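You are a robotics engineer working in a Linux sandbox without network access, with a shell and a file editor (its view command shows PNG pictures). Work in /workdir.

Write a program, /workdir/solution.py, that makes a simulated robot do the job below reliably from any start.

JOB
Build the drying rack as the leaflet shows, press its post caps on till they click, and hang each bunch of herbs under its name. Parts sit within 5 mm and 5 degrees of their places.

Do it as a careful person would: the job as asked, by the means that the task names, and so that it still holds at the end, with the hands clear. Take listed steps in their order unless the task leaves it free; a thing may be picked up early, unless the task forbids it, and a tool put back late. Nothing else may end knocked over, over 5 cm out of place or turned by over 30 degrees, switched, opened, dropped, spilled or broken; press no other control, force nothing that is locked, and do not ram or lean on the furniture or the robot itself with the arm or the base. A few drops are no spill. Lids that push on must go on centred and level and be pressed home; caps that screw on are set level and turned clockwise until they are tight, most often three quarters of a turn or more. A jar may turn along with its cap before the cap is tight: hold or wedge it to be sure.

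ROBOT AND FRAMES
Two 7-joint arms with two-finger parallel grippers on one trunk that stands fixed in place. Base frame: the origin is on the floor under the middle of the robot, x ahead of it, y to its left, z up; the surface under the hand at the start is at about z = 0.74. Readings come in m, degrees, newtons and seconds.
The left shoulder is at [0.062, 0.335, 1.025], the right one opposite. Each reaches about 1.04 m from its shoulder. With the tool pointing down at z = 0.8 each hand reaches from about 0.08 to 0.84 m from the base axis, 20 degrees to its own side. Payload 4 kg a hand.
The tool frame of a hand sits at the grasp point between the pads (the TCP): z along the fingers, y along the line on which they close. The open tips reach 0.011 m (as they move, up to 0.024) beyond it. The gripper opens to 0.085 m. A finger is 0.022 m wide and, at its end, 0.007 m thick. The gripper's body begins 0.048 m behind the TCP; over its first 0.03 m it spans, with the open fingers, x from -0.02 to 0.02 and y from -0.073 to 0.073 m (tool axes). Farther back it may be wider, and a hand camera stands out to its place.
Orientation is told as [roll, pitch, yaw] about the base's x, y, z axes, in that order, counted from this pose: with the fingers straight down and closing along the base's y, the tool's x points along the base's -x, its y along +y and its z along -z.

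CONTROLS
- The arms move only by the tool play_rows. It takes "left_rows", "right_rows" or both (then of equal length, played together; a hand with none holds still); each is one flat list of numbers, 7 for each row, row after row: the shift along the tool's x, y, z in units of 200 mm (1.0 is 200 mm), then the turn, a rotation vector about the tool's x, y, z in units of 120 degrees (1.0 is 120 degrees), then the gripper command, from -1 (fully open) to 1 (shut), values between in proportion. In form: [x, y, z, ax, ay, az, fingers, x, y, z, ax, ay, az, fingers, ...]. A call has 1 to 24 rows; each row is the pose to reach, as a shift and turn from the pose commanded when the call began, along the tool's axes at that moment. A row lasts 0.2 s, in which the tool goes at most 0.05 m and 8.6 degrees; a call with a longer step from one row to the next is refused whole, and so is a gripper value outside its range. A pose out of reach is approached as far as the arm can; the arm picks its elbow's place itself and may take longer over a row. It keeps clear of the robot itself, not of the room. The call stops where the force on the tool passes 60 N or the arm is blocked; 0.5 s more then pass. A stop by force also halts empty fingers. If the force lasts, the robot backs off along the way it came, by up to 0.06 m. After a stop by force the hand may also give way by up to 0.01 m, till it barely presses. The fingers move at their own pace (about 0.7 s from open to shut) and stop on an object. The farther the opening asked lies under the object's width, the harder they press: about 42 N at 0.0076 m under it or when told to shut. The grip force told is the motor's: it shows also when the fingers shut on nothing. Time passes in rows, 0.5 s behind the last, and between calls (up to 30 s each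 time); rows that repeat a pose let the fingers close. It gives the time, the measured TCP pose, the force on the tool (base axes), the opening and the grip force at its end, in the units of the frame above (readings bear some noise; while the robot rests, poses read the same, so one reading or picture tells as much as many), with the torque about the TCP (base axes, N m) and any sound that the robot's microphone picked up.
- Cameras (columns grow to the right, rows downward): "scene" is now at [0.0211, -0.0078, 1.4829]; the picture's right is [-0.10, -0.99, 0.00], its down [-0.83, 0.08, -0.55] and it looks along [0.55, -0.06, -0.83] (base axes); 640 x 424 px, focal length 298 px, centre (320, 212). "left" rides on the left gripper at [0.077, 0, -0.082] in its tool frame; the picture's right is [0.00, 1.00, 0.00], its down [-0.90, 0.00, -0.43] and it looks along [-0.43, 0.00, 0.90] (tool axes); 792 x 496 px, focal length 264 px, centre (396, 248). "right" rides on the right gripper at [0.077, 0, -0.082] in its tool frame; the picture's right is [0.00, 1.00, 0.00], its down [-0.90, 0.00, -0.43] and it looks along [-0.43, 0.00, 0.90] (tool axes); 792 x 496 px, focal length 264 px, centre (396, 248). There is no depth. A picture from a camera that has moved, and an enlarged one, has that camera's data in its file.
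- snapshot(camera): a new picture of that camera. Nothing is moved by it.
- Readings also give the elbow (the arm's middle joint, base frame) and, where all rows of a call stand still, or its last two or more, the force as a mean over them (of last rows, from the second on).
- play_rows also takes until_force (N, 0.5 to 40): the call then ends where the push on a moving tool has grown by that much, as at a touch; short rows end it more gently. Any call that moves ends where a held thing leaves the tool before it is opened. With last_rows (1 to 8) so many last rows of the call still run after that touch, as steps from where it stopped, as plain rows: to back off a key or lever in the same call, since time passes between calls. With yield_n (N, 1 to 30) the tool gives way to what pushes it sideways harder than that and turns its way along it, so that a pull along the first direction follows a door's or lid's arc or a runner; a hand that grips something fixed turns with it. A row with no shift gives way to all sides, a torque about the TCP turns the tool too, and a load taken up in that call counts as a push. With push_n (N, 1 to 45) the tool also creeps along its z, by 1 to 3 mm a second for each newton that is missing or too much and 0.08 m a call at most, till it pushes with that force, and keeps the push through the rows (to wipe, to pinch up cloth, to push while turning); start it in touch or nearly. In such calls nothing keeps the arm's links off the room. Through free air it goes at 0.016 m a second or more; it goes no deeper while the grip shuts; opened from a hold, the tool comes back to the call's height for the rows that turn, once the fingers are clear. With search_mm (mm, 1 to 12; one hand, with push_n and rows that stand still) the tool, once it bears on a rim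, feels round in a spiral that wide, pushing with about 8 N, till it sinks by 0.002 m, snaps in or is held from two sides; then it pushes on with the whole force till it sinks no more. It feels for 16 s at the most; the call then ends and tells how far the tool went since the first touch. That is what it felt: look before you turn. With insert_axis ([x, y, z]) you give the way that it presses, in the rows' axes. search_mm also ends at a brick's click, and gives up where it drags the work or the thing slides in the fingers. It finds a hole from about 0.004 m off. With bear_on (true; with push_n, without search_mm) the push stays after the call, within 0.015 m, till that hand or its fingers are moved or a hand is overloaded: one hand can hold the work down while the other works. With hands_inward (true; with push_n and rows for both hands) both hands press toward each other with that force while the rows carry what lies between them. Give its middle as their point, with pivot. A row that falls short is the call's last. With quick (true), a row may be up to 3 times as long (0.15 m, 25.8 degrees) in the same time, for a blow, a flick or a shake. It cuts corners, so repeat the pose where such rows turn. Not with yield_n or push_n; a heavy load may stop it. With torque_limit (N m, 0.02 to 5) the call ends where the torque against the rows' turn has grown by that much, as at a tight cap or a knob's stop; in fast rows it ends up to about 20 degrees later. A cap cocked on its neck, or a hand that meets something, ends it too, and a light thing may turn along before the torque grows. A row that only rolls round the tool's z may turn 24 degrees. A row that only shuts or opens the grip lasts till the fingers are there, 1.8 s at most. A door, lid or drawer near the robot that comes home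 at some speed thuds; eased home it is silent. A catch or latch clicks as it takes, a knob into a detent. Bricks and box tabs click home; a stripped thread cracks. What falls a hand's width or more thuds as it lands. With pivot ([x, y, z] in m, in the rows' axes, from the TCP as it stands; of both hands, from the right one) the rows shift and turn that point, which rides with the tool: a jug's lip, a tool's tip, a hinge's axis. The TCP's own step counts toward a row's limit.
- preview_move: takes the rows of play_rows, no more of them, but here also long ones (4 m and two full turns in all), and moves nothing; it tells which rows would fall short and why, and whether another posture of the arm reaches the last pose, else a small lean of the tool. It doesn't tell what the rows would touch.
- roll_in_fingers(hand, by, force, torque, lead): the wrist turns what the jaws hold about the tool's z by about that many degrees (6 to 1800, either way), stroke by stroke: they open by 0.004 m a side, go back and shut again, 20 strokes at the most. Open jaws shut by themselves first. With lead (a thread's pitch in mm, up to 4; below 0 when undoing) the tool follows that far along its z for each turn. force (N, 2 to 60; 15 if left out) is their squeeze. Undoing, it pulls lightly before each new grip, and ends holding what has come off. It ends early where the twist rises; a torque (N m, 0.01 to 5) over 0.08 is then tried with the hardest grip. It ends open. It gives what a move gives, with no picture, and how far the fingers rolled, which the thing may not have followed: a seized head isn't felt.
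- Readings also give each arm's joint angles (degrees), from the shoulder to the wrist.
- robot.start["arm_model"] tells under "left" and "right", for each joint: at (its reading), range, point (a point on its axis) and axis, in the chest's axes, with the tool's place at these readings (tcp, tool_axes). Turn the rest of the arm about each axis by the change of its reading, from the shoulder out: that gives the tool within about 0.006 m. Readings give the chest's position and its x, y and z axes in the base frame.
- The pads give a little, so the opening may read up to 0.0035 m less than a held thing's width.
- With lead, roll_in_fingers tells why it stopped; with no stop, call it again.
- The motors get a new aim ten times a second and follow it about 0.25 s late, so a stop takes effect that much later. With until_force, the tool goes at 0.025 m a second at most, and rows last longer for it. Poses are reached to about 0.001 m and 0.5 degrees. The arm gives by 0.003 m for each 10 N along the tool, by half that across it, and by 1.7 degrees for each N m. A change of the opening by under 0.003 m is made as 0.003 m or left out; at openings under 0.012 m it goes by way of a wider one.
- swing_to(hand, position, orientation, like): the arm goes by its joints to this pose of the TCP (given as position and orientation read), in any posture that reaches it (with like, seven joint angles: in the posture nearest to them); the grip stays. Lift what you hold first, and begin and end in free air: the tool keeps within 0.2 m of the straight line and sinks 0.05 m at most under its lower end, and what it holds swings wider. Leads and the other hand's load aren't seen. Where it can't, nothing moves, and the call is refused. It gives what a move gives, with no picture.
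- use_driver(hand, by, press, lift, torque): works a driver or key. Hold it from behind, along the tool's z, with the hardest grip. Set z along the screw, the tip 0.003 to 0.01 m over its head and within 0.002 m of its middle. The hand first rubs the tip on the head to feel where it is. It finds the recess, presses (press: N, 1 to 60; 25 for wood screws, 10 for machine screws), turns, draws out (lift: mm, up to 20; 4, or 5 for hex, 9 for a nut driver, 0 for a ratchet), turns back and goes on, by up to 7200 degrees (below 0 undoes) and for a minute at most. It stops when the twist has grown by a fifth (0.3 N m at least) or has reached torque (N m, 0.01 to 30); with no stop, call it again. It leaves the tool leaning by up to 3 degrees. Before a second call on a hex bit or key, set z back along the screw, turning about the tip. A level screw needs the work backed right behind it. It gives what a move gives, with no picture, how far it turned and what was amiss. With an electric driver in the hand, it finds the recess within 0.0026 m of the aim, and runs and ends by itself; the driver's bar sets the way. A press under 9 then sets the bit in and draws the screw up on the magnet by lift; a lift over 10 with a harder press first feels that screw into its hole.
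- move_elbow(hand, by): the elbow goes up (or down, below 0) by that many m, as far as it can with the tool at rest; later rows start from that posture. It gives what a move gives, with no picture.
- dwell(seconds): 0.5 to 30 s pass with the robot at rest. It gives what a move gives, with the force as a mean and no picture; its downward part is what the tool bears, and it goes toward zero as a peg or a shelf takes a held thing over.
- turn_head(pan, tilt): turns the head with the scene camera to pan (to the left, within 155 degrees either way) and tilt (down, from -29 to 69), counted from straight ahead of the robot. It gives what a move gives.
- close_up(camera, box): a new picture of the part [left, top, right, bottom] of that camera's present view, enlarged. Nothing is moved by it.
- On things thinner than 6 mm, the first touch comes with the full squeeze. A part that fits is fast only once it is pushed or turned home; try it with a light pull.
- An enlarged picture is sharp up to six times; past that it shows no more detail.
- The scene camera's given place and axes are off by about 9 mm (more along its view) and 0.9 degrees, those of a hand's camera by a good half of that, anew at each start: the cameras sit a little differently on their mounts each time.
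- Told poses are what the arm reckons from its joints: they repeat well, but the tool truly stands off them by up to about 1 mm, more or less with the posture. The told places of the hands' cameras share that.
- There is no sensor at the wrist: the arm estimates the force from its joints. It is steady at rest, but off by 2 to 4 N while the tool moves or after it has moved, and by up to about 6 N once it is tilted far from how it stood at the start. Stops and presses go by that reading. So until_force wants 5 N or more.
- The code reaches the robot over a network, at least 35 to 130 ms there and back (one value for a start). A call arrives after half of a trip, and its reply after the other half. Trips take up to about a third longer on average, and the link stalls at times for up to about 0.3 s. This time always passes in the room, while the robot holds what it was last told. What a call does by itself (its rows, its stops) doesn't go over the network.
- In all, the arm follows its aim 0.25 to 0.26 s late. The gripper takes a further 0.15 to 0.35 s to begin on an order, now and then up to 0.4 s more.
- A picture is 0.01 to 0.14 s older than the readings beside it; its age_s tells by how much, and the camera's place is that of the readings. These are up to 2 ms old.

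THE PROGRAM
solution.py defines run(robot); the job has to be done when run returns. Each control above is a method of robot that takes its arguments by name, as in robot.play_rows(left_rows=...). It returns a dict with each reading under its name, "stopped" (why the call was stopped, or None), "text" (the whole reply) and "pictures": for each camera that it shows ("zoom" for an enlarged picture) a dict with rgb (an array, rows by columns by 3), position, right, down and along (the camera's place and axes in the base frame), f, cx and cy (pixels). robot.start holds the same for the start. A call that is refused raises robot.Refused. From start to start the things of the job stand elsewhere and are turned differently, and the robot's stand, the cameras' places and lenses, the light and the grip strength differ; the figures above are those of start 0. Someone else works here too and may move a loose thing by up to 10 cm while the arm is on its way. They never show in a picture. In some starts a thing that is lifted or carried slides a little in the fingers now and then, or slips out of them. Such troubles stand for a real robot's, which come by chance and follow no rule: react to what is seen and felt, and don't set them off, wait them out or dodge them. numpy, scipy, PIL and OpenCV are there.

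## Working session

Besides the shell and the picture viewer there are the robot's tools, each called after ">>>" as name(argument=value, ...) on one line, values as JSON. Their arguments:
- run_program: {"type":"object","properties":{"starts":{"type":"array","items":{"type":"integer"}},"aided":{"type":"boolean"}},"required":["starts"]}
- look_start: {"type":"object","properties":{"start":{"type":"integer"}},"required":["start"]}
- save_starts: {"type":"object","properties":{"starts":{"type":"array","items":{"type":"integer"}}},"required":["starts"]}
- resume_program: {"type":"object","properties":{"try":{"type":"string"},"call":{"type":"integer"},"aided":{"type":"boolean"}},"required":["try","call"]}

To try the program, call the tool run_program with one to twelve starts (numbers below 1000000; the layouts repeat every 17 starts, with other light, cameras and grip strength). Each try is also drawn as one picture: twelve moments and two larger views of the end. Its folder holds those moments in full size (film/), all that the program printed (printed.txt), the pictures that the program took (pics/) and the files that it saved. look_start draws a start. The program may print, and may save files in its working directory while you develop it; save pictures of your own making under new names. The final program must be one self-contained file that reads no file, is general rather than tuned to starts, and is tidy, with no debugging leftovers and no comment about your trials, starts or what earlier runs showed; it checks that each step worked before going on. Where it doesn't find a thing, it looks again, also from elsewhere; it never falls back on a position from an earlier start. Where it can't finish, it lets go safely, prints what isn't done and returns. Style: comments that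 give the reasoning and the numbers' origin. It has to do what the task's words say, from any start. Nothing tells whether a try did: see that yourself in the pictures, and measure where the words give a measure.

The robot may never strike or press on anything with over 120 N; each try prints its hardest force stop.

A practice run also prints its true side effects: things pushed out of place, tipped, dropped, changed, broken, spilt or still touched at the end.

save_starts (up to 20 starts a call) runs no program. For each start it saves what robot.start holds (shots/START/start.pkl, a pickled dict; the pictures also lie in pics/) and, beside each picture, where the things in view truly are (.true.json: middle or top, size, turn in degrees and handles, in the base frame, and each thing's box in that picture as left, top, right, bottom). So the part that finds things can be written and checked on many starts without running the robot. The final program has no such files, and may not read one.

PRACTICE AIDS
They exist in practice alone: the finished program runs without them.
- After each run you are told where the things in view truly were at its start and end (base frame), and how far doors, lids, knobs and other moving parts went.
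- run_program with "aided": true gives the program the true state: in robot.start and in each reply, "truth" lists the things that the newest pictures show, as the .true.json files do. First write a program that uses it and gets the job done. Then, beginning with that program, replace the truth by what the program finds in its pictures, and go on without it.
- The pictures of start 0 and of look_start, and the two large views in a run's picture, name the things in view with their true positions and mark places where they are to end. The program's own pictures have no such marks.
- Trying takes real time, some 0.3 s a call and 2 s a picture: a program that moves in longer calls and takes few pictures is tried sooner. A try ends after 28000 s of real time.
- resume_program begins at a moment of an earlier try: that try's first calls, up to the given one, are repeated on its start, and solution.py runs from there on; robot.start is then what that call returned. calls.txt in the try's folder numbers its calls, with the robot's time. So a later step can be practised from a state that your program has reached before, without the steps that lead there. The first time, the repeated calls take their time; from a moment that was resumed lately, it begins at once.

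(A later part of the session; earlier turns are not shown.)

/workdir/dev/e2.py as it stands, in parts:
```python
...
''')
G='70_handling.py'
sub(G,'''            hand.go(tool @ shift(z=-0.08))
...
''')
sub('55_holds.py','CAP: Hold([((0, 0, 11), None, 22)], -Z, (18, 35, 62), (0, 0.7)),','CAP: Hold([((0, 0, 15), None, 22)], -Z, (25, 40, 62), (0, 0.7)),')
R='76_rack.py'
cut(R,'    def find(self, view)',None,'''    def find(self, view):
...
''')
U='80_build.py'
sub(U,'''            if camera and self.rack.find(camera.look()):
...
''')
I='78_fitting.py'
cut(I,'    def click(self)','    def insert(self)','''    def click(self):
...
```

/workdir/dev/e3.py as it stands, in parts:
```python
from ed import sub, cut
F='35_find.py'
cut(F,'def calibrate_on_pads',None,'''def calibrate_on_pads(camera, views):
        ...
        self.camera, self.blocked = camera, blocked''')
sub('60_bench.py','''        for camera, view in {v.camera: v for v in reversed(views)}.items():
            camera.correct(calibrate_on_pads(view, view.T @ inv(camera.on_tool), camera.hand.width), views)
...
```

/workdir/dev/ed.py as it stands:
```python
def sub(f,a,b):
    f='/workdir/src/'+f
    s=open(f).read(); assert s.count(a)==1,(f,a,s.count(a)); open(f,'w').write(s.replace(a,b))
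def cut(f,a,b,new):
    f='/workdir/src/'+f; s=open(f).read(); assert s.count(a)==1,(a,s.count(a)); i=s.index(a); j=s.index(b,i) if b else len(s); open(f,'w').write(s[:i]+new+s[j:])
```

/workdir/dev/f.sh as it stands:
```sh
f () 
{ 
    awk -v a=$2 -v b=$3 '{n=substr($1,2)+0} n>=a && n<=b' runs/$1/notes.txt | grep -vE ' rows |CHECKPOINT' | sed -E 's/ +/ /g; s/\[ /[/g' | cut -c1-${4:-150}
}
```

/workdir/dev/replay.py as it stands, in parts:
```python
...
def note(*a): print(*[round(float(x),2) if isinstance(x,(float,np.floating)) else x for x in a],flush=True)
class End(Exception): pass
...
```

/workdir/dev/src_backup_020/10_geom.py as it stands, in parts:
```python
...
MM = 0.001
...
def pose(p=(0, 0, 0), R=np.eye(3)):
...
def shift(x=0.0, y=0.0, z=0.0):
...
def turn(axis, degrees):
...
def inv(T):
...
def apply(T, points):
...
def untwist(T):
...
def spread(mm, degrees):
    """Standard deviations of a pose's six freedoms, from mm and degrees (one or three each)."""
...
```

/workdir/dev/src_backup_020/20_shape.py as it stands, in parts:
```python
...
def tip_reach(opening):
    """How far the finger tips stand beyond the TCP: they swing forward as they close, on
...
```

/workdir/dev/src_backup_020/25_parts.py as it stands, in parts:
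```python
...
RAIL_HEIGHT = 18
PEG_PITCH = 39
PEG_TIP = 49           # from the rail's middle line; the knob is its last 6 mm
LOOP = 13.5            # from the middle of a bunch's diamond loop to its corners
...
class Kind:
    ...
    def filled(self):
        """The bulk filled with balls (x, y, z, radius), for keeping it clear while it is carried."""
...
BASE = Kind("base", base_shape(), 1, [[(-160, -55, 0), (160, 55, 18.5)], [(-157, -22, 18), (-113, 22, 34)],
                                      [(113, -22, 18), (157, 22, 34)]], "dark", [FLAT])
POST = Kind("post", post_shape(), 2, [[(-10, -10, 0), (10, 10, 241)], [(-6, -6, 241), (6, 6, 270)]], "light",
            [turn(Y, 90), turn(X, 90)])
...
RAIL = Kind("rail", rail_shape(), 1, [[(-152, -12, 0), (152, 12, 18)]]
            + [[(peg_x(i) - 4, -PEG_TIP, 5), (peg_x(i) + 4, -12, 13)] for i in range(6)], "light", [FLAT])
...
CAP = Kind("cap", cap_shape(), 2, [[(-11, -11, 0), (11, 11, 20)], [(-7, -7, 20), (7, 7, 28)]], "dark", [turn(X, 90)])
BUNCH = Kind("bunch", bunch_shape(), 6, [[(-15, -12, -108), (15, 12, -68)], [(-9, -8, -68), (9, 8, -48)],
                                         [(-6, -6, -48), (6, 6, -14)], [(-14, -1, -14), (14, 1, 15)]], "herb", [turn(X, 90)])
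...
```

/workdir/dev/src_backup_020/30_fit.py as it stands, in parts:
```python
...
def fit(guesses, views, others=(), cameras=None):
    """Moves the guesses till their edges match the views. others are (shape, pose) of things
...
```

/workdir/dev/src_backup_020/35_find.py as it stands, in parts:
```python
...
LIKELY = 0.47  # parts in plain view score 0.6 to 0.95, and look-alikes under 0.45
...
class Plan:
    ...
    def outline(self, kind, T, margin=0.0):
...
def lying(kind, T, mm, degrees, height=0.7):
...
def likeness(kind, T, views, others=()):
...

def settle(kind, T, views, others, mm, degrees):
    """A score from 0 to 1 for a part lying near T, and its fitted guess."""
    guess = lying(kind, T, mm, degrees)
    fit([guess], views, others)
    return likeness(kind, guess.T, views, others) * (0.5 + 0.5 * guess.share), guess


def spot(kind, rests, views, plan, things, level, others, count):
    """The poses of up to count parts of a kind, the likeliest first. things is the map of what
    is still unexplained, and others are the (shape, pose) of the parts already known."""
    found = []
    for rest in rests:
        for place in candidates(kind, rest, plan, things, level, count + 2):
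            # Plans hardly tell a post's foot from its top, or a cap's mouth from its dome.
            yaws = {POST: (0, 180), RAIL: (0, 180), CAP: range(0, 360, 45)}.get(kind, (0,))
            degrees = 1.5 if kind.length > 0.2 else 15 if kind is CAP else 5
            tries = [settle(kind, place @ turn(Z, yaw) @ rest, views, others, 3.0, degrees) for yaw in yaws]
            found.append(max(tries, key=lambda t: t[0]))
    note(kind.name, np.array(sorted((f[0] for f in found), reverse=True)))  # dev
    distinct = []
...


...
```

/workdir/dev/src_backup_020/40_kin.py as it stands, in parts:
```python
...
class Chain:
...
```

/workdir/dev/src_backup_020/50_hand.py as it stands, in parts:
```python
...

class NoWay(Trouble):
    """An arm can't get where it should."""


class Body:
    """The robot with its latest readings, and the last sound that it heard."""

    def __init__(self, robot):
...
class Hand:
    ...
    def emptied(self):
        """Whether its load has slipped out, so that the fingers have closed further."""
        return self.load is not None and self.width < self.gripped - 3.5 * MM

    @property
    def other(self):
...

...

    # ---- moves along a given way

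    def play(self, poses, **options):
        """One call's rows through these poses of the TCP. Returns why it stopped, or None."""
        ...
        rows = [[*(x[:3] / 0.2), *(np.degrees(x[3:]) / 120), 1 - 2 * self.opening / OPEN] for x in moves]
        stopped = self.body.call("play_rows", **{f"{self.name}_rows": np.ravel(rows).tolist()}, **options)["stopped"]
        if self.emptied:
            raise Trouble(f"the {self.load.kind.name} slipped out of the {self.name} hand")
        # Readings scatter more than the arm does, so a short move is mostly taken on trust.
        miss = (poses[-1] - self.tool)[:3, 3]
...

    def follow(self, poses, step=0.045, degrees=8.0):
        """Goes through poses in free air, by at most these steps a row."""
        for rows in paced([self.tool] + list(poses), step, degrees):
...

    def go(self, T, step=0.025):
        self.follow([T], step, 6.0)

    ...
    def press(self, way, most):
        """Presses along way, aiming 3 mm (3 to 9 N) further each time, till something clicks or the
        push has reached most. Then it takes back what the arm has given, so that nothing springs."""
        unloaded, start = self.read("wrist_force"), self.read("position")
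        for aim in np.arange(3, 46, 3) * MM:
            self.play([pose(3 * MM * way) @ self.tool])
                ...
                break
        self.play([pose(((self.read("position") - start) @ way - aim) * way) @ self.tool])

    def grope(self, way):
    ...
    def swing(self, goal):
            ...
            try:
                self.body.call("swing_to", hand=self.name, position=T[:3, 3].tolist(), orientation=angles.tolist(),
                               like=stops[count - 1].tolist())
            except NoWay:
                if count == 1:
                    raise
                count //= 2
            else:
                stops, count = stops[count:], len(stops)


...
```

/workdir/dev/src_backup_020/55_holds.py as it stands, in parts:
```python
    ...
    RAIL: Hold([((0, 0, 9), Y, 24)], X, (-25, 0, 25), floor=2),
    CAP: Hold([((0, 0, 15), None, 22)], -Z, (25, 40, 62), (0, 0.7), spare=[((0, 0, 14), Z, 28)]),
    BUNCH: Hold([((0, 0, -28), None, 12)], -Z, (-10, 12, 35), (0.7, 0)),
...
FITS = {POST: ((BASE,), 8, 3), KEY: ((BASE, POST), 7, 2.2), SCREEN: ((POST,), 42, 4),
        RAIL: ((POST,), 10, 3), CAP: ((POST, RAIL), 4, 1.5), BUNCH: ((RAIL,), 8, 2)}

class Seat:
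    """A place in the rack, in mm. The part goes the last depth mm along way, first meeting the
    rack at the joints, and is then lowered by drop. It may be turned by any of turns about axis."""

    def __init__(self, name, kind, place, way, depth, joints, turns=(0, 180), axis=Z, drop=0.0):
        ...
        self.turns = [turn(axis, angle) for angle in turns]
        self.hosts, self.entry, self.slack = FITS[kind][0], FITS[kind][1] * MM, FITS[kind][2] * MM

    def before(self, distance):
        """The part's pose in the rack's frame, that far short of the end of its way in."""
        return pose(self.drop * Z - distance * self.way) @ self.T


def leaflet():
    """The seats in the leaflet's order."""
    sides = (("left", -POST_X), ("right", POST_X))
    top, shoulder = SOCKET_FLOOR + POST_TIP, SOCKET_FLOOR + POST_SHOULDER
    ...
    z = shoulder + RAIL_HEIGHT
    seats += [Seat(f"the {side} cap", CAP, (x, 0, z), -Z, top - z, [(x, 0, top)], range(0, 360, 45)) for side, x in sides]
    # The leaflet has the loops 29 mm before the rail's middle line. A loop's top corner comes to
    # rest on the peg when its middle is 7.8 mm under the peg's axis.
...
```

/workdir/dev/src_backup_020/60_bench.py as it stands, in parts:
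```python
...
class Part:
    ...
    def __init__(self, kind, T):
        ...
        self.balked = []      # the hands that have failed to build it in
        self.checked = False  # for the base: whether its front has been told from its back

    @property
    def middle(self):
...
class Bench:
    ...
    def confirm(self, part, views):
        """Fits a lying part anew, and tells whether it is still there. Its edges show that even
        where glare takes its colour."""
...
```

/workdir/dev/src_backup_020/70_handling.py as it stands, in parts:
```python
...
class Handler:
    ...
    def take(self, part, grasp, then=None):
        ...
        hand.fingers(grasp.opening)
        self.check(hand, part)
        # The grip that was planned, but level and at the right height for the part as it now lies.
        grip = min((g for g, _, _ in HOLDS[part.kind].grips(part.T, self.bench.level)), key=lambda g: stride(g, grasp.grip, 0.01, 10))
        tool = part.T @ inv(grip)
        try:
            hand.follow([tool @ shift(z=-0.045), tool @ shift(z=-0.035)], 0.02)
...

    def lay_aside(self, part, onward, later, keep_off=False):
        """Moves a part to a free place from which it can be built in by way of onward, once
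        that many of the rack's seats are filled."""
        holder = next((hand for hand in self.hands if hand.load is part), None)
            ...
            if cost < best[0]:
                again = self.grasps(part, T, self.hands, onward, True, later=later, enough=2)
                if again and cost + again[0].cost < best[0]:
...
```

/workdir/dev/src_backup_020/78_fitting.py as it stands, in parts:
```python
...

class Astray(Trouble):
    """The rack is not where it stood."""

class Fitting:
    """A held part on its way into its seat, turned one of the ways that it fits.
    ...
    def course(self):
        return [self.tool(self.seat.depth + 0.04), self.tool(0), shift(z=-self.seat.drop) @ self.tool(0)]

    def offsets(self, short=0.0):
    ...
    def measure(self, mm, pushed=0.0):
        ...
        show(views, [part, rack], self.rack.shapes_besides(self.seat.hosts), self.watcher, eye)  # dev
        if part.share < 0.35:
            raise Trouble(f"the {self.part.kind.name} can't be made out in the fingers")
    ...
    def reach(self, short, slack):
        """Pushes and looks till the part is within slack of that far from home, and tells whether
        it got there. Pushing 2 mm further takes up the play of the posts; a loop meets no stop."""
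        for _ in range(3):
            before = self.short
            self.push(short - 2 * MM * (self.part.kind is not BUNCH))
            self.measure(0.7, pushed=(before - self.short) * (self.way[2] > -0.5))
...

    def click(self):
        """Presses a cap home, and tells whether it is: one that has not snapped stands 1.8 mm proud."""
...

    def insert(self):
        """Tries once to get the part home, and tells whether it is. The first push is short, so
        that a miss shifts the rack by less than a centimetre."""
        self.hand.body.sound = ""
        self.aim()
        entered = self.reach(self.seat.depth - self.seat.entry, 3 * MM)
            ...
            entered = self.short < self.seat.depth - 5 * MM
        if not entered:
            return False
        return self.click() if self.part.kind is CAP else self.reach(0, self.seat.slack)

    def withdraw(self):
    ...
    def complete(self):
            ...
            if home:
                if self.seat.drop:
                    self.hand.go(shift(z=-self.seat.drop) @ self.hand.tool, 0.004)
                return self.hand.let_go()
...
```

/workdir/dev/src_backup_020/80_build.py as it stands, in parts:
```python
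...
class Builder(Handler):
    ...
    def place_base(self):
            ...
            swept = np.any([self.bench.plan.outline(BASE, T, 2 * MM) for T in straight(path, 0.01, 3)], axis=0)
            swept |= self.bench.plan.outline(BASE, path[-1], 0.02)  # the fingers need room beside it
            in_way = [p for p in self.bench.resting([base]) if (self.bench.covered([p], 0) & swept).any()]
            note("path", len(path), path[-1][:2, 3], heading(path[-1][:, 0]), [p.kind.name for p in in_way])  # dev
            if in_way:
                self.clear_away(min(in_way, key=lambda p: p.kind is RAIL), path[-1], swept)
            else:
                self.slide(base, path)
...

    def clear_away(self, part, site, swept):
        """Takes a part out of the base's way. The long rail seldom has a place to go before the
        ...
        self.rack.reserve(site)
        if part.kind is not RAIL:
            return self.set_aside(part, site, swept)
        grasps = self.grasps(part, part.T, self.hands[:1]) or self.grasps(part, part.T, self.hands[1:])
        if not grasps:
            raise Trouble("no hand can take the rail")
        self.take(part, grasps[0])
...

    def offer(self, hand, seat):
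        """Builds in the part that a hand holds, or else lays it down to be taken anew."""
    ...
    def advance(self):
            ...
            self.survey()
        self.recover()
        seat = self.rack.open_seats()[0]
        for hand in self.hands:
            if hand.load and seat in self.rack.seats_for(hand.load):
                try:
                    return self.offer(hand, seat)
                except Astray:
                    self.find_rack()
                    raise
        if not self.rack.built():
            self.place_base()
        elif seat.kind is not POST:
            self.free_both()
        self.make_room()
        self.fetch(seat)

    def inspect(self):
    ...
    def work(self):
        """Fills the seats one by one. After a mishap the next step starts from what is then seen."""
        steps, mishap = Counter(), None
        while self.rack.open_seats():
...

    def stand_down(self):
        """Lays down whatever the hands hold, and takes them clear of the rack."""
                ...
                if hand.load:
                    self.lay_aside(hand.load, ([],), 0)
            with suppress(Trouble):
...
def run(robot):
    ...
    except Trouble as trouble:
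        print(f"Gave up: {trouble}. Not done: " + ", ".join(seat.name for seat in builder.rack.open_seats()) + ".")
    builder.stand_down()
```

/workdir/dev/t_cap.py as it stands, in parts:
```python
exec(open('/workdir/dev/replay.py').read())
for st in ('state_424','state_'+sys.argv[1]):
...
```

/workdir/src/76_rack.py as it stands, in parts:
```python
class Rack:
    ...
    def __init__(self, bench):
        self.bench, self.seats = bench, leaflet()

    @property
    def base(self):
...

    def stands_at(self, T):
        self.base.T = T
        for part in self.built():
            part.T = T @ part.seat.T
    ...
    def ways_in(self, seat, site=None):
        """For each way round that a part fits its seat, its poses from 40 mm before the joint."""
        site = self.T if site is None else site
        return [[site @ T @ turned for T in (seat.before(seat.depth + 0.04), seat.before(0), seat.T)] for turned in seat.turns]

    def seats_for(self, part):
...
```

```bash
cd /workdir/dev && cat > /tmp/e1.py <<'EOF'
import sys; sys.path.insert(0,'/workdir/dev')
from ed import sub, cut
# ---- hand
sub('50_hand.py','''class NoWay(Trouble):
    """An arm can't get where it should."""
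''','''class NoWay(Trouble):
    """An arm can't get where it should."""


class Astray(Trouble):
    """The rack may no longer be where it stood."""
''')
cut('78_fitting.py','class Astray(Trouble):','class Fitting:','')
sub('50_hand.py','''        return self.load is not None and self.width < self.gripped - 3.5 * MM

''','''        return self.load is not None and self.width < self.gripped - 3.5 * MM

''')
sub('50_hand.py','''    # ---- moves along a given way

    def play(''','''    def move(self, control, **arguments):
        """Makes a call that moves this hand, and checks its load. Returns why it stopped, or None."""
        stopped = self.body.call(control, **arguments)["stopped"]
        if self.emptied:
            raise Trouble(f"the {self.load.kind.name} slipped out of the {self.name} hand")
        return stopped

    # ---- moves along a given way

    def play(''')
sub('50_hand.py','''        stopped = self.body.call("play_rows", **{f"{self.name}_rows": np.ravel(rows).tolist()}, **options)["stopped"]
        if self.emptied:
            raise Trouble(f"the {self.load.kind.name} slipped out of the {self.name} hand")
''','''        stopped = self.move("play_rows", **{f"{self.name}_rows": np.ravel(rows).tolist()}, **options)
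''')
cut('50_hand.py','''        """Goes through poses in free air, by at most these steps a row."""''','    def go(self','''        """Goes through poses in free air, by at most these steps a row. An arm that is held up
        without a stop still aims at the last row, so it is led back to before where it got."""
        for rows in paced([self.tool] + list(poses), step, degrees):
            way = [self.tool] + rows
            stopped = self.play(rows)
            if stopped or stride(self.tool, rows[-1], 0.01, 3) > 1:
                if not stopped:
                    got, self.tool = np.argmin([stride(self.tool, T, step, degrees) for T in way]), rows[-1]
                    self.play(way[max(0, got - 2):][::-1])
                raise Astray(f"the {self.name} arm was held up on its way")

''')
sub('50_hand.py','''                self.body.call("swing_to", hand=self.name, position=T[:3, 3].tolist(), orientation=angles.tolist(),
                               like=stops[count - 1].tolist())
            except NoWay:
                if count == 1:
                    raise
                count //= 2
            else:
                stops, count = stops[count:], len(stops)
''','''                stopped = self.move("swing_to", hand=self.name, position=T[:3, 3].tolist(), orientation=angles.tolist(),
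                                    like=stops[count - 1].tolist())
            except NoWay:
                if count == 1:
                    raise
                count //= 2
                continue
            # The rest of the route is clear only from the posture that was planned.
            if stopped or np.abs(self.q - stops[count - 1]).max() > 25:
                raise Astray(f"the {self.name} arm did not swing to where it should")
            stops, count = stops[count:], len(stops)
''')
sub('50_hand.py','''        """Presses along way, aiming 3 mm (3 to 9 N) further each time, till something clicks or the
        push has reached most. Then it takes back what the arm has given, so that nothing springs."""
        unloaded, start = self.read("wrist_force"), self.read("position")
''','''        """Presses along way, aiming 3 mm (3 to 9 N) further each time, till something clicks or the
        push has reached most, and goes back. Tells whether it clicked."""
        unloaded, self.body.sound = self.read("wrist_force"), ""
''')
sub('50_hand.py','''        self.play([pose(((self.read("position") - start) @ way - aim) * way) @ self.tool])
''','''        self.play([pose(-share * aim * way) @ self.tool for share in (0.25, 0.5, 0.75, 1, 1)])
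        return self.body.clicked
''')
# ---- holds
sub('55_holds.py','''    CAP: Hold([((0, 0, 15), None, 22)], -Z, (25, 40, 62), (0, 0.7), spare=''','''    CAP: Hold([((0, 0, 11), None, 22)], -Z, (5, 22, 50), (0, 0.7), spare=''')
sub('55_holds.py','CAP: ((POST, RAIL), 4, 1.5)','CAP: ((POST, RAIL), 6, 2)')
sub('55_holds.py','''    rack at the joints, and is then lowered by drop. It may be turned by any of turns about axis."""
''','''    rack at the joints, and is then still high by drop: a bunch is lowered from there, and a cap is
    let go to be pressed. It may be turned by any of turns about axis."""
''')
sub('55_holds.py','''        self.hosts, self.entry, self.slack = FITS[kind][0], FITS[kind][1] * MM, FITS[kind][2] * MM
''','''        self.hosts, self.entry, self.slack = FITS[kind][0], FITS[kind][1] * MM, FITS[kind][2] * MM
        self.release = self.T if kind is BUNCH else self.before(0)
''')
sub('55_holds.py','''        return pose(self.drop * Z - distance * self.way) @ self.T
''','''        return pose(self.drop * Z - distance * self.way) @ self.T

    def course(self):
        """Its poses from 40 mm before the joint to where it is let go."""
        return [self.before(self.depth + 0.04), self.before(0), self.release]
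''')
sub('55_holds.py','''    seats += [Seat(f"the {side} cap", CAP, (x, 0, z), -Z, top - z, [(x, 0, top)], range(0, 360, 45)) for side, x in sides]
''','''    # Pads that hold a cap about its middle reach 3 mm past its mouth, so it is let go 5 mm above the rail.
    seats += [Seat(f"the {side} cap", CAP, (x, 0, z), -Z, top - z - 5, [(x, 0, top)], range(0, 360, 45), drop=5) for side, x in sides]
''')
# ---- find
cut('35_find.py','def settle(kind','def spot(','''def settle(kind, T, views, others, mm, degrees):
    """A score from 0 to 1 for a part lying near T, and its fitted guess."""
    guess = lying(kind, T, mm, degrees)
    fit([guess], views, others)
    return likeness(kind, guess.T, views, others) * (0.5 + 0.5 * guess.share), guess


def look_alikes(kind, T):
    """The poses that a part at T may be mistaken for, with T first: from afar a post's foot is
    hardly told from its top, or a cap's mouth from its dome or side."""
    middle = pose(apply(T, kind.middle))
    yaws = {POST: (0, 180), RAIL: (0, 180), CAP: range(0, 360, 30)}.get(kind, (0,))
    return [middle @ turn(Z, yaw) @ inv(middle) @ T for yaw in yaws]


''')
sub('35_find.py','''            # Plans hardly tell a post's foot from its top, or a cap's mouth from its dome.
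            yaws = {POST: (0, 180), RAIL: (0, 180), CAP: range(0, 360, 45)}.get(kind, (0,))
            degrees = 1.5 if kind.length > 0.2 else 15 if kind is CAP else 5
            tries = [settle(kind, place @ turn(Z, yaw) @ rest, views, others, 3.0, degrees) for yaw in yaws]
            found.append(max(tries, key=lambda t: t[0]))
''','''            tries = [settle(kind, T, views, others, 3.0) for T in look_alikes(kind, place @ rest)]
            found.append(max(tries, key=lambda t: t[0]))
''')
sub('35_find.py','''def settle(kind, T, views, others, mm, degrees):
    """A score from 0 to 1 for a part lying near T, and its fitted guess."""
    guess = lying(kind, T, mm, degrees)
''','''def settle(kind, T, views, others, mm):
    """A score from 0 to 1 for a part lying within some mm of T, and its fitted guess."""
    guess = lying(kind, T, mm, mm / 2 if kind.length > 0.2 else 10 if kind is CAP else 5)
''')
cut('60_bench.py','''        """Fits a lying part anew, and tells''',None,'''        """Fits a lying part anew in close views, and tells whether it is still there. Its edges
        show that even where glare takes its colour: a right pose finds over half of them."""
        tries = []
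        for T in look_alikes(part.kind, part.T):
            tries.append(settle(part.kind, T, views, self.shapes([part]), 2.0))
            if tries[0][1].share > 0.7:
                break
        score, guess = max(tries, key=lambda t: t[1].share + 0.05 * (t is tries[0]))
        note("confirm", part.kind.name, score, guess.share, guess.shown, untwist(inv(part.T) @ guess.T) / spread(1, 1), np.array([t[1].share for t in tries]))  # dev
        there = (score > LIKELY and guess.share > 0.45) or (guess.share > 0.6 and guess.shown > 30)
        if there:
            part.T = guess.T
        return there

''')
sub('60_bench.py','''        self.checked = False  # for the base: whether its front has been told from its back
''','''        self.checked = False  # for the base: whether its front has been told from its back
        self.clicked = False  # for a cap: whether it has been heard to snap on
''')
# ---- handling
sub('70_handling.py','''        self.check(hand, part)
        # The grip that was planned''','''        self.check(hand, part)
        if stride(part.T @ inv(grasp.grip), approach[-1], 0.015, 15) > 1:
            part.tried.pop()
            raise Trouble(f"the {name} does not lie as it seemed to")
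        # The grip that was planned''')
sub('70_handling.py','''        """Moves a part to a free place from which it can be built in by way of onward, once
        that many of the rack's seats are filled."""''','''        """Moves a part to a free place from which it can be built in by way of onward (or just
        be taken again, if that has no poses) once that many of the rack's seats are filled."""''')
sub('70_handling.py','def lay_aside(self, part, onward, later, keep_off=False):','def lay_aside(self, part, onward=([],), later=0, keep_off=False):')
sub('70_handling.py','onward, True, later=later, enough=2)','onward, any(onward), later=later, enough=2)')
# ---- rack
sub('76_rack.py','''        self.bench, self.seats = bench, leaflet()
''','''        self.bench, self.seats = bench, leaflet()
        self.astray = False  # whether it may have moved since it was last seen
''')
sub('76_rack.py','''    def stands_at(self, T):
        self.base.T = T
''','''    def undone(self):
        """The seats that are open, or whose cap has yet to click."""
        done = [p.seat for p in self.built() if p.clicked or p.kind is not CAP]
        return [seat for seat in self.seats if seat not in done]

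    def stands_at(self, T):
        self.base.T, self.astray = T, False
''')
sub('76_rack.py','''        """For each way round that a part fits its seat, its poses from 40 mm before the joint."""
        site = self.T if site is None else site
        return [[site @ T @ turned for T in (seat.before(seat.depth + 0.04), seat.before(0), seat.T)] for turned in seat.turns]
''','''        """A part's course for each way round that it fits its seat."""
        site = self.T if site is None else site
        return [[site @ T @ turned for T in seat.course()] for turned in seat.turns]
''')
# ---- fitting
sub('78_fitting.py','''        return [self.tool(self.seat.depth + 0.04), self.tool(0), shift(z=-self.seat.drop) @ self.tool(0)]
''','''        return [self.rack.T @ T @ self.turned @ inv(self.hand.grip) for T in self.seat.course()]
''')
sub('78_fitting.py','part.share < 0.35','part.share < 0.42')
sub('78_fitting.py','''        it got there. Pushing 2 mm further takes up the play of the posts; a loop meets no stop."""''','''        it got there. Pushing 2 mm further takes up the play of the posts, where there is a stop to meet."""''')
sub('78_fitting.py','(self.part.kind is not BUNCH))','(not self.seat.drop))')
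cut('78_fitting.py','    def click(self):','    def insert(self):','')
sub('78_fitting.py','''        self.hand.body.sound = ""
''','')
sub('78_fitting.py','''        if not entered:
            return False
        return self.click() if self.part.kind is CAP else self.reach(0, self.seat.slack)
''','''        return entered and (self.short < self.seat.slack or self.reach(0, self.seat.slack))
''')
sub('78_fitting.py','''                if self.seat.drop:
''','''                if self.part.kind is BUNCH:
''')
# ---- builder
sub('80_build.py','''            swept |= self.bench.plan.outline(BASE, path[-1], 0.02)  # the fingers need room beside it
            in_way = [p for p in self.bench.resting([base]) if (self.bench.covered([p], 0) & swept).any()]
''','''            in_way = [p for p in self.bench.resting([base])
                      if (self.bench.covered([p], 0) & swept).any() or self.hemmed_in(p, path[-1])]
''')
sub('80_build.py','''                self.clear_away(min(in_way, key=lambda p: p.kind is RAIL), path[-1], swept)
''','''                self.clear_away(min(in_way, key=lambda p: p.kind is RAIL), path[-1], binary_dilation(swept, iterations=3))
''')
sub('80_build.py','''    def clear_away(self''','''    def hemmed_in(self, part, site):
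        """Whether the base, once it is at site, will leave the fingers no room to take a part."""
        if not (self.bench.covered([part], 0.03) & self.bench.plan.outline(BASE, site)).any():
            return False
        base = self.rack.base
        stood, base.T = base.T, site
        grasps = self.grasps(part, part.T, self.hands, enough=1)
        base.T = stood
        return not grasps

    def clear_away(self''')
sub('80_build.py','''        if part.kind is not RAIL:
            return self.set_aside(part, site, swept)
''','''        if part.kind is not RAIL:
            with suppress(NoWay):  # failing that, it will have to be moved once more
                return self.set_aside(part, site, swept)
            return self.lay_aside(part, keep_off=swept)
''')
sub('80_build.py','''    def offer(self, hand, seat):''','''    def press_on(self, cap):
        """Presses a cap that stands on its post with the shut fingers' tips. Push fits take up to 30 N."""
        def courses(T):
            """From 60 mm above the dome at home to 5 mm under it, at each of eight turns of the hand."""
            dome = apply(T @ cap.seat.T, (0, 0, CAP_HEIGHT * MM + tip_reach(0)))
            return [[pose(dome + up * Z) @ turn(Z, yaw) @ DOWN for up in (0.06, -0.005)] for yaw in range(0, 360, 45)]

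        obstacles = self.bench.obstacles([cap])
        options = [(hand.ease(course, obstacles), hand, course) for hand in self.free_hands() for course in courses(self.rack.T)]
        _, hand, course = min(options, key=lambda option: option[0])
        self.travel(hand, course)
        planned = self.rack.T
        T = self.rack.find(hand.camera.look())
        if T is None or stride(planned, T, 0.004, 2) > 1:
            raise Astray("the rack is not where it stood")
        hand.fingers(0)
        hand.hone(shift(z=0.014) @ course[-1], tolerance=1 * MM)
        cap.clicked = hand.press(-Z, 35)
        hand.go(course[0])
        if not cap.clicked:
            if not self.sits(cap, cap.seat):
                self.bench.lose(cap)
            raise Trouble(f"{cap.seat.name} does not click")

    def offer(self, hand, seat):''')
sub('80_build.py','''        self.recover()
        seat = self.rack.open_seats()[0]
        for hand in self.hands:
            if hand.load and seat in self.rack.seats_for(hand.load):
                try:
                    return self.offer(hand, seat)
                except Astray:
                    self.find_rack()
                    raise
        if not self.rack.built():
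            self.place_base()
        elif seat.kind is not POST:
            self.free_both()
        self.make_room()
''','''        self.recover()
        if self.rack.astray:
            self.find_rack()
        seat = self.rack.undone()[0]
        for hand in self.hands:
            if hand.load and seat in self.rack.seats_for(hand.load):
                return self.offer(hand, seat)
        if not self.rack.built():
            self.place_base()
        elif seat.kind is not POST:
            self.free_both()
        for part in self.rack.built():
            if part.seat is seat:
                return self.press_on(part)
        self.make_room()
''')
cut('80_build.py','''        steps, mishap = Counter(), None''','    def stand_down','''        steps, mishap = Counter(), "the parts can't be taken the right way round"
        while True:
            checkpoint(self)  # dev
            undone = tuple(self.rack.undone())
            steps[undone[:1]] += 1
            if steps[undone[:1]] > 16:  # a seat takes two or three steps if all goes well
                raise Trouble(mishap)
            try:
                if not undone:
                    return self.inspect()
                self.advance()
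            except Trouble as trouble:
                note("TROUBLE", trouble)  # dev
                mishap = str(trouble)
                self.rack.astray |= isinstance(trouble, Astray)

''')
sub('80_build.py','self.lay_aside(hand.load, ([],), 0)','self.lay_aside(hand.load)')
sub('80_build.py','''". Not done: " ''' if False else '''". join''' if False else '''", ".join(seat.name for seat in builder.rack.open_seats()) + ".")''','''(", ".join(seat.name for seat in builder.rack.undone()) or "the last check") + ".")''')
sub('25_parts.py','''PEG_PITCH = 39
''','''CAP_HEIGHT = 28
PEG_PITCH = 39
''')
EOF
python3 /tmp/e1.py && cd /workdir && python3 dev/build.py dev troubles=8 && python3 dev/names.py; cat dev/t_cap.py; cat dev/o.sh; cat dev/stats.py
```

```text
2624 lines
undefined set()
unused ['_get', '_none', '_io', '_os', 'persistent_id', 'persistent_load', '_js']
unknown self attrs set()
unread attrs {'wood'}
exec(open('/workdir/dev/replay.py').read())
for st in ('state_424','state_'+sys.argv[1]):
    B=load_state(f'/workdir/runs/019_start2/{st}.pkl'); b=B.bench
    cap=max([p for p in b.of(CAP) if not p.seat],key=lambda p:p.middle[0]); print(cap.middle,cap.T[:3,2])
    obs=b.obstacles([cap])
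    for grip,width,lean in HOLDS[CAP].grips(cap.T,b.level):
        g=Grasp(None,grip,width,width+0.012,0)
        if abs(lean)<=30: print(int(lean),round(obs.gap(placed(hand_balls(g.opening),straight(g.approach(cap.T),0.01))).min()/MM),round(B.hands[0].chain.stretch(g.approach(cap.T)),2), len(B.hands[0].ways(g.approach(cap.T),obs)[0]),end=' | ')
    print()
# overview of a batch
for d in runs/$1_start*; do echo "== $d $(grep -c aside $d/notes.txt) asides"; grep -E 'TROUBLE|REPLY|REFUSED|groped|Error' $d/notes.txt | grep -v 'heard: snap' | sed -E 's/ +/ /g; s/\[ /[/g' | cut -c1-${2:-120} | uniq -f2 -c | sed -E 's/^ +//'; done
import sys,glob,re,collections,numpy as np
M=collections.defaultdict(list);C=collections.defaultdict(list);R=collections.defaultdict(list)
for pat in sys.argv[1:]:
  for f in glob.glob(f'/workdir/runs/{pat}_start*/notes.txt'):
    k=None
    for l in open(f):
        w=l.split()
        if len(w)<4: continue
        if w[2]=='took': k=w[3]
        if w[2]=='measure': M[k].append(float(w[4])); R[k].append(float(w[5]))
        if w[2]=='confirm': C[w[3]].append((float(w[5]),float(w[4])))
for k in M: print('measure',k,len(M[k]),np.sort(M[k])[:7],np.median(M[k]),'rack',np.sort(R[k])[:4])
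for k in C: print('confirm',k,len(C[k]),sorted(C[k])[:7])
```

```bash
cd /workdir && grep -E "CHECKPOINT (9|10)$" runs/020_start26/notes.txt | head -4; grep -E "CHECKPOINT (9|10)$" runs/020_start22/notes.txt | head -4; ls runs | tail -12
```

```text
[418 743s] CHECKPOINT 9
[429 769s] CHECKPOINT 9
[458 801s] CHECKPOINT 10
[467 820s] CHECKPOINT 10
[426 770s] CHECKPOINT 9
[436 794s] CHECKPOINT 9
[451 818s] CHECKPOINT 9
[512 896s] CHECKPOINT 9
019_start1
019_start2
019_start3
019_start4
020_start22
020_start24
020_start26
020_start27
020_start28
020_start29
020_start32
020_start33
```

```bash
cd /workdir && python3 dev/build.py dev troubles=6 stop=12 resume=runs/020_start26/state_418.pkl
```

```text
2624 lines
```

>>> resume_program(try="020_start26", call=418)

```text
start 26: the program ran to its end; ended at 873 s after 77 calls; force stops 0; side effects: none; picture: runs/021_start26/film.png
truly, at the start (base frame, m): rack base middle [0.711, 0.079, 0.757], turned -3.0 degrees; rack post middle [0.341, 0.03, 0.75], turned 87.0 degrees; drying screen middle [0.47, 0.237, 0.748], turned -4.0 degrees; wooden key middle [0.517, -0.452, 0.746], turned 164.0 degrees; wooden key middle [0.365, -0.48, 0.746], turned 140.0 degrees; rack post middle [0.391, 0.006, 0.75], turned 88.0 degrees; drying screen middle [0.483, 0.356, 0.748], turned 0.0 degrees; wooden key middle [0.363, -0.411, 0.746], turned -98.0 degrees; wooden key middle [0.618, -0.415, 0.746], turned -70.0 degrees; lavender bunch middle [0.568, -0.263, 0.752], turned -90.0 degrees; marigold bunch middle [0.445, -0.193, 0.752], turned -89.0 degrees; mint bunch middle [0.571, -0.337, 0.752], turned -91.0 degrees; rose bunch middle [0.384, -0.341, 0.752], turned -98.0 degrees; chamomile bunch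 middle [0.601, -0.183, 0.752], turned -109.0 degrees; cornflower bunch middle [0.404, -0.261, 0.752], turned -100.0 degrees; peg rail middle [0.483, 0.013, 0.749], turned -91.0 degrees
truly, at the end (base frame, m): rack base middle [0.649, -0.002, 0.757], turned -82.0 degrees; rack post middle [0.667, -0.136, 0.879], turned 98.0 degrees; drying screen middle [0.648, -0.003, 0.81], turned -82.0 degrees; wooden key middle [0.626, 0.132, 0.796], turned -83.0 degrees; wooden key middle [0.662, -0.137, 0.796], turned -82.0 degrees; rack post middle [0.631, 0.132, 0.879], turned 98.0 degrees; drying screen middle [0.649, -0.002, 0.852], turned -82.0 degrees; wooden key middle [0.662, -0.136, 0.838], turned -83.0 degrees; wooden key middle [0.626, 0.131, 0.838], turned -82.0 degrees; lavender bunch middle [0.568, -0.263, 0.752], turned -90.0 degrees; marigold bunch middle [0.445, -0.193, 0.752], turned -89.0 degrees; mint bunch middle [0.571, -0.337, 0.752], turned -91.0 degrees; rose bunch middle [0.384, -0.341, 0.752], turned -98.0 degrees; chamomile bunch middle [0.632, -0.211, 0.752], turned 100.0 degrees; cornflower bunch middle [0.404, -0.261, 0.752], turned -100.0 degrees; peg rail middle [0.63, -0.004, 0.994], turned -82.0 degrees
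real 199 cpu 16 calls 77 {'t': 873.3, 'pics': 26, 'base': 418, 'troubles': 7}
```

```bash
cd /workdir && . dev/f.sh; f 021_start26 418 500 200
```

```text
[418 0s] fill the left cap left 1.42 [0.64 0.48 0.75]
[423 757s] confirm cap 0.89 0.78 45 [0.13 0.01 23.57 0. 172.8 -0.01] [0.32 0.27 0.22 0.52 0.15 0.78 0.78 0.76 0.56 0.56 0.13 0.21]
[423 757s] TROUBLE the cap does not lie as it seemed to
[423 757s] fill the left cap left 1.4 [0.52 0.49 0.75]
[426 762s] confirm cap 0.94 0.88 50 [0.81 0.05 0.39 0.01 -0.4 0. ] [0.88]
[429 768s] took cap 22.1 33.2 [0.3 2.7 -1.5]
[430 768s] confirm cap 0.85 0.73 59 [0.15 0.19 0.53 0.04 0.4 0. ] [0.73]
[434 784s] watch 32 [-0.37 0.88 -0.29]
[435 784s] rack 0 0.59 575 [-0.1 0.12 -0.75 -0.18 0.04 0.24]
[437 784s] measure 2 0.67 0.8 299 [0.33 -0.07 -0.61 -0.09 0.1 0.06] [0.28 0.06 -0.62 -0.08 0.06 0.19] [0.05 -0.6 -0.61]
[441 788s] measure 2 0.77 0.85 307 [0.03 0.13 -0.02 -0.08 0.11 -0.04] [-0.15 0.12 -0.16 -0.04 0.01 0.06] [0.11 -0.66 -0.58]
[441 788s] aim 12.0 [0.18 0.31 0.98]
[445 792s] measure 2 0.78 0.87 315 [-0.08 -0.05 0.13 -0.06 0.04 -0.27] [-0.01 0.29 0.02 -0. 0.03 0.05] [0.05 -0.58 -0.47]
[445 792s] aim 4.0 [0.22 0.31 -0.44]
[447 796s] pushed 0.0 0.06 [-3.5 -5. -2.3]
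[449 796s] measure 2 0.75 0.89 331 [0.15 0.07 -0.12 -0.09 0.03 0.01] [-0.05 -0.23 -0.14 0.07 -0.08 -0.13] [0.02 -0.73 -0.27]
[449 796s] reach 0.0 -0.43 [-0.2 -0.55 0.44]
[453 802s] holds the left cap 0.85 92 0.88 [0.19 0.39 1.57 -0.36 -0.47 0.07]
[457 814s] rack 0 0.56 635 [0.55 0.67 0.49 0.26 0.16 -0.08]
[460 819s] pressing 1.2 
[461 820s] pressing 0.7 
[462 821s] pressing 1.0 
[463 821s] pressing 5.1 
[464 822s] pressing 7.8 
[465 823s] pressing 13.3 
[466 824s] REPLY heard: snap
[466 824s] pressing 16.9 snap
[468 827s] fill the right cap left 3.73 [0.64 0.47 0.75]
[471 833s] confirm cap 0.86 0.71 69 [0.71 0.27 0.94 0.05 0.11 -0. ] [0.71]
[474 840s] took cap 21.6 33.7 [-0.6 -0.1 -0.6]
[475 840s] confirm cap 0.72 0.57 53 [-0.35 0.12 0.55 0.02 0.67 -0. ] [0.57 0.48 0.39 0.42 0.32 0.54 0.58 0.38 0.27 0.47 0.3 0.29]
[478 854s] watch 33 [-0.98 -0.04 -0.2 ]
[479 854s] rack 0 0.61 744 [-1.24 0.07 0.62 0.15 -0.01 -0.1 ]
[481 854s] measure 2 0.68 0.81 391 [0.17 -0.24 -0.33 -0.02 0.41 0. ] [0.39 -1.18 0.26 0.04 0.01 -0.25] [0.68 0.09 -0.32]
[485 859s] measure 2 0.78 0.85 458 [-0.09 -0.05 0.27 -0.02 -0.17 0.16] [0.28 0.05 -0.15 0.08 -0.01 0.13] [0.9 0.1 -0.4]
[485 859s] aim 12.0 [0.6 -0.19 -0.18]
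[488 865s] pushed 0.0 -0.21 [-0.9 -0.5 -4.4]
[490 865s] measure 2 0.72 0.84 374 [0.09 0.29 -0.22 -0.04 0.23 0.04] [0.01 -0.98 0.1 0.18 -0.04 -0.03] [0.87 0.23 -0.37]
[490 865s] reach 0.0 -1.61 [-0.31 -0. 1.61]
[494 870s] holds the right cap 0.74 65 0.86 [0.32 0.03 1.62 -0.28 0.45 -0.02]
[495 873s] TROUBLE the left arm finds no way
[495 873s] TROUBLE the left arm finds no way
[495 873s] TROUBLE the left arm finds no way
[495 873s] TROUBLE the left arm finds no way
[495 873s] TROUBLE the left arm finds no way
[495 873s] TROUBLE the left arm finds no way
```

```bash
cd /workdir && cat > dev/t_pr.py <<'EOF'
exec(open('/workdir/dev/replay.py').read())
import traceback
B=load_state(sys.argv[1]); b=B.bench
class R:
    class Refused(Exception): pass
    def __getattr__(s,n):
        def f(**k): raise End(n)
        return f
B.body.robot=R()
for h in B.hands: print(h.name,h.tool[:3,3],h.tool[:3,2],h.q,h.width,b.obstacles(arm=h.other).gap(h.balls(h.q))/MM,b.obstacles().gap(h.balls(h.q))/MM)
try: B.advance()
except Exception: print(traceback.format_exc())
EOF
python3 dev/t_pr.py runs/021_start26/state_495.pkl
```

```text
left [ 0.6  -0.08  1.03] [ 0.79 -0.6  -0.13] [  -2.6   59.5  -64.7  119.   -11.5  -66.3 -123.9] 0.0312 [19.56] [19.56]
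right [ 0.32 -0.52  1.08] [ 0.  0. -1.] [-22.    1.5  15.2  98.9  -0.8  79.6  -7.3] 0.0852 [40.] [40.]
Traceback (most recent call last):
  File "/workdir/dev/t_pr.py", line 11, in <module>
    try: B.advance()
         ~~~~~~~~~^^
  File "/workdir/src/80_build.py", line 262, in advance
    return self.press_on(part)
           ~~~~~~~~~~~~~^^^^^^
  File "/workdir/src/80_build.py", line 197, in press_on
    self.travel(hand, course)
    ~~~~~~~~~~~^^^^^^^^^^^^^^
  File "/workdir/src/70_handling.py", line 38, in travel
    hand.travel(poses, self.bench.obstacles(arm=hand.other))
    ~~~~~~~~~~~^^^^^^^^^^^^^^^^^^^^^^^^^^^^^^^^^^^^^^^^^^^^^
  File "/workdir/src/50_hand.py", line 301, in travel
    raise NoWay(f"the {self.name} arm finds no way")
NoWay: the left arm finds no way
```

```bash
cd /workdir && cat >> dev/t_pr.py <<'EOF'
cap=[p for p in B.rack.built() if p.kind is CAP and not p.clicked][0]
dome = apply(B.rack.T @ cap.seat.T, (0, 0, CAP_HEIGHT * MM + tip_reach(0)))
cs=[[pose(dome + up * Z) @ turn(Z, yaw) @ DOWN for up in (0.06, -0.005)] for yaw in range(0, 360, 45)]
obs=b.obstacles([cap])
for h in B.hands:
    print(h.name,[round(h.ease(c,obs),2) for c in cs],[round(h.chain.stretch(c),2) for c in cs])
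h=B.hands[0]
c=min(cs,key=lambda c:h.ease(c,obs)); o=b.obstacles(arm=h.other)
g,s=h.ways(c,o); print(g,s)
for x in g[:3]: print(o.gap(h.balls(x))/MM, h.route(x,o,0.012))
print('park', [h.route(x,o,0.025) for x in h.ways([h.parks[0]],o)[0][:2]])
EOF
python3 dev/t_pr.py runs/021_start26/state_495.pkl | tail -22
```

```text
         ~~~~~~~~~^^
  File "/workdir/src/80_build.py", line 262, in advance
    return self.press_on(part)
           ~~~~~~~~~~~~~^^^^^^
  File "/workdir/src/80_build.py", line 197, in press_on
    self.travel(hand, course)
    ~~~~~~~~~~~^^^^^^^^^^^^^^
  File "/workdir/src/70_handling.py", line 38, in travel
    hand.travel(poses, self.bench.obstacles(arm=hand.other))
    ~~~~~~~~~~~^^^^^^^^^^^^^^^^^^^^^^^^^^^^^^^^^^^^^^^^^^^^^
  File "/workdir/src/50_hand.py", line 301, in travel
    raise NoWay(f"the {self.name} arm finds no way")
NoWay: the left arm finds no way

left [np.float64(inf), np.float64(inf), np.float64(inf), np.float64(inf), np.float64(inf), np.float64(inf), np.float64(inf), np.float64(inf)] [np.float64(1.18), np.float64(1.17), np.float64(1.17), np.float64(1.18), np.float64(1.18), np.float64(1.18), np.float64(1.18), np.float64(1.18)]
right [np.float64(inf), np.float64(inf), np.float64(inf), np.float64(inf), np.float64(inf), np.float64(inf), np.float64(inf), np.float64(inf)] [np.float64(1.02), np.float64(1.02), np.float64(1.02), np.float64(1.02), np.float64(1.02), np.float64(1.02), np.float64(1.02), np.float64(1.02)]
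[] []
park [array([[  -2.6 ,   59.5 ,  -64.7 ,  119.  ,  -11.5 ,  -66.3 , -123.9 ],
       [ -28.72,   14.19,  -61.39,  116.49,  -15.12,   -2.81,  -99.38],
       [ -37.72,    1.79,   -1.38,   98.42,    0.05,   79.78,   -8.67]]), array([[  -2.6 ,   59.5 ,  -64.7 ,  119.  ,  -11.5 ,  -66.3 , -123.9 ],
       [ -16.14,   13.36,  -49.37,  117.65,  -16.57,   -3.01,  -97.08],
       [ -18.51,    1.31,   18.46,   98.97,   -0.42,   79.78,   -7.97]])]
```

```bash
cd /workdir/dev && cat > /tmp/e1.py <<'EOF'
import sys; sys.path.insert(0,'/workdir/dev')
from ed import sub, cut
cut('80_build.py','    def press_on(self, cap):','    def offer(','''    def press_on(self, cap):
        """Presses down a cap that stands on its post. The shut fingers bear flat on it, with their
        tips or their side, so that the rack isn't pushed sideways. Push fits take up to 30 N."""
        dome = pose(apply(self.rack.T @ cap.seat.T, CAP_HEIGHT * MM * Z))
        touches = DOWN @ shift(z=-tip_reach(0)), turn(Y, -90) @ shift(0.011, 0, 0.012 - tip_reach(0))
        courses = [[shift(z=up) @ dome @ turn(Z, yaw) @ touch for up in (0.04, -0.005)]
                   for yaw in range(0, 360, 30) for touch in touches]
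        obstacles = self.bench.obstacles([cap])
        options = [(hand.ease(course, obstacles), hand, course) for hand in self.hands for course in courses
                   if obstacles.gap(placed(hand_balls(0), course)).min() > 8 * MM]
        for _, hand, course in sorted(options, key=lambda option: option[0])[:4]:
            note("press", hand.name, _, course[0][:3, 2])  # dev
            with suppress(NoWay):
                hand.fingers(0)
                self.travel(hand, course)
                hand.hone(shift(z=0.012) @ course[-1], tolerance=1 * MM)
                cap.clicked = hand.press(-Z, 35)
                hand.go(course[0])
                break
        if not cap.clicked:
            self.find_rack()
            if not self.sits(cap, cap.seat):
                self.bench.lose(cap)
            raise Trouble(f"{cap.seat.name} has not clicked")

''')
EOF
python3 /tmp/e1.py && cd /workdir && python3 dev/build.py dev troubles=6 stop=12 resume=runs/021_start26/state_495.pkl
```

```text
2625 lines
```

>>> resume_program(try="021_start26", call=495)

```text
start 26: the program ran to its end; ended at 983 s after 48 calls; force stops 0; side effects: none; picture: runs/022_start26/film.png
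truly, at the start (base frame, m): rack base middle [0.711, 0.079, 0.757], turned -3.0 degrees; rack post middle [0.341, 0.03, 0.75], turned 87.0 degrees; drying screen middle [0.47, 0.237, 0.748], turned -4.0 degrees; wooden key middle [0.517, -0.452, 0.746], turned 164.0 degrees; wooden key middle [0.365, -0.48, 0.746], turned 140.0 degrees; rack post middle [0.391, 0.006, 0.75], turned 88.0 degrees; drying screen middle [0.483, 0.356, 0.748], turned 0.0 degrees; wooden key middle [0.363, -0.411, 0.746], turned -98.0 degrees; wooden key middle [0.618, -0.415, 0.746], turned -70.0 degrees; lavender bunch middle [0.568, -0.263, 0.752], turned -90.0 degrees; marigold bunch middle [0.445, -0.193, 0.752], turned -89.0 degrees; mint bunch middle [0.571, -0.337, 0.752], turned -91.0 degrees; rose bunch middle [0.384, -0.341, 0.752], turned -98.0 degrees; chamomile bunch middle [0.601, -0.183, 0.752], turned -109.0 degrees; cornflower bunch middle [0.404, -0.261, 0.752], turned -100.0 degrees; peg rail middle [0.483, 0.013, 0.749], turned -91.0 degrees
truly, at the end (base frame, m): rack base middle [0.649, -0.002, 0.757], turned -82.0 degrees; rack post middle [0.667, -0.136, 0.879], turned 98.0 degrees; drying screen middle [0.648, -0.003, 0.81], turned -82.0 degrees; wooden key middle [0.626, 0.132, 0.796], turned -82.0 degrees; wooden key middle [0.662, -0.137, 0.796], turned -82.0 degrees; rack post middle [0.631, 0.132, 0.879], turned 98.0 degrees; drying screen middle [0.649, -0.002, 0.852], turned -82.0 degrees; wooden key middle [0.662, -0.136, 0.838], turned -83.0 degrees; wooden key middle [0.626, 0.131, 0.838], turned -82.0 degrees; lavender bunch middle [0.607, 0.091, 0.94], turned -82.0 degrees; marigold bunch middle [0.445, -0.193, 0.752], turned -89.0 degrees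; mint bunch middle [0.571, -0.337, 0.752], turned -91.0 degrees; rose bunch middle [0.384, -0.341, 0.752], turned -98.0 degrees; chamomile bunch middle [0.632, -0.211, 0.752], turned 100.0 degrees; cornflower bunch middle [0.404, -0.261, 0.752], turned -100.0 degrees; peg rail middle [0.63, -0.004, 0.994], turned -82.0 degrees
real 250 cpu 89 calls 48 {'t': 982.6, 'pics': 13, 'base': 495}
```

```bash
cd /workdir && . dev/f.sh; f 022_start26 495 520 200; python3 dev/build.py dev troubles=10
```

```text
[495 0s] press right 1.44 [0.5 0.87 0. ]
[501 890s] pressing 0.2 
[502 891s] pressing 0.9 
[503 892s] pressing 4.2 
[504 892s] pressing 7.9 
[505 893s] pressing 12.0 
[506 894s] pressing 14.4 
[507 895s] REPLY heard: snap
[507 895s] pressing 18.1 snap
[509 898s] fill the bunch for peg 1 right 3.48 [0.57 -0.26 0.75]
[512 904s] confirm bunch 0.9 0.84 80 [1.32 3.23 -1.38 -0.56 1.01 -0.07] [0.84]
[515 910s] took bunch 12.4 23.8 [-0.1 -0.1 2.1]
[516 910s] confirm bunch 0.84 0.78 83 [-0.18 -0.32 0.46 0.25 -1.23 -0.25] [0.78]
[517 912s] swing right 4 [19.6 56. 29.1 66.2 -23.9 78.8 10.3] to [43.15 47.95 -31.87 112.67 120.16 82.73 -146.14] 0.36
2625 lines
```

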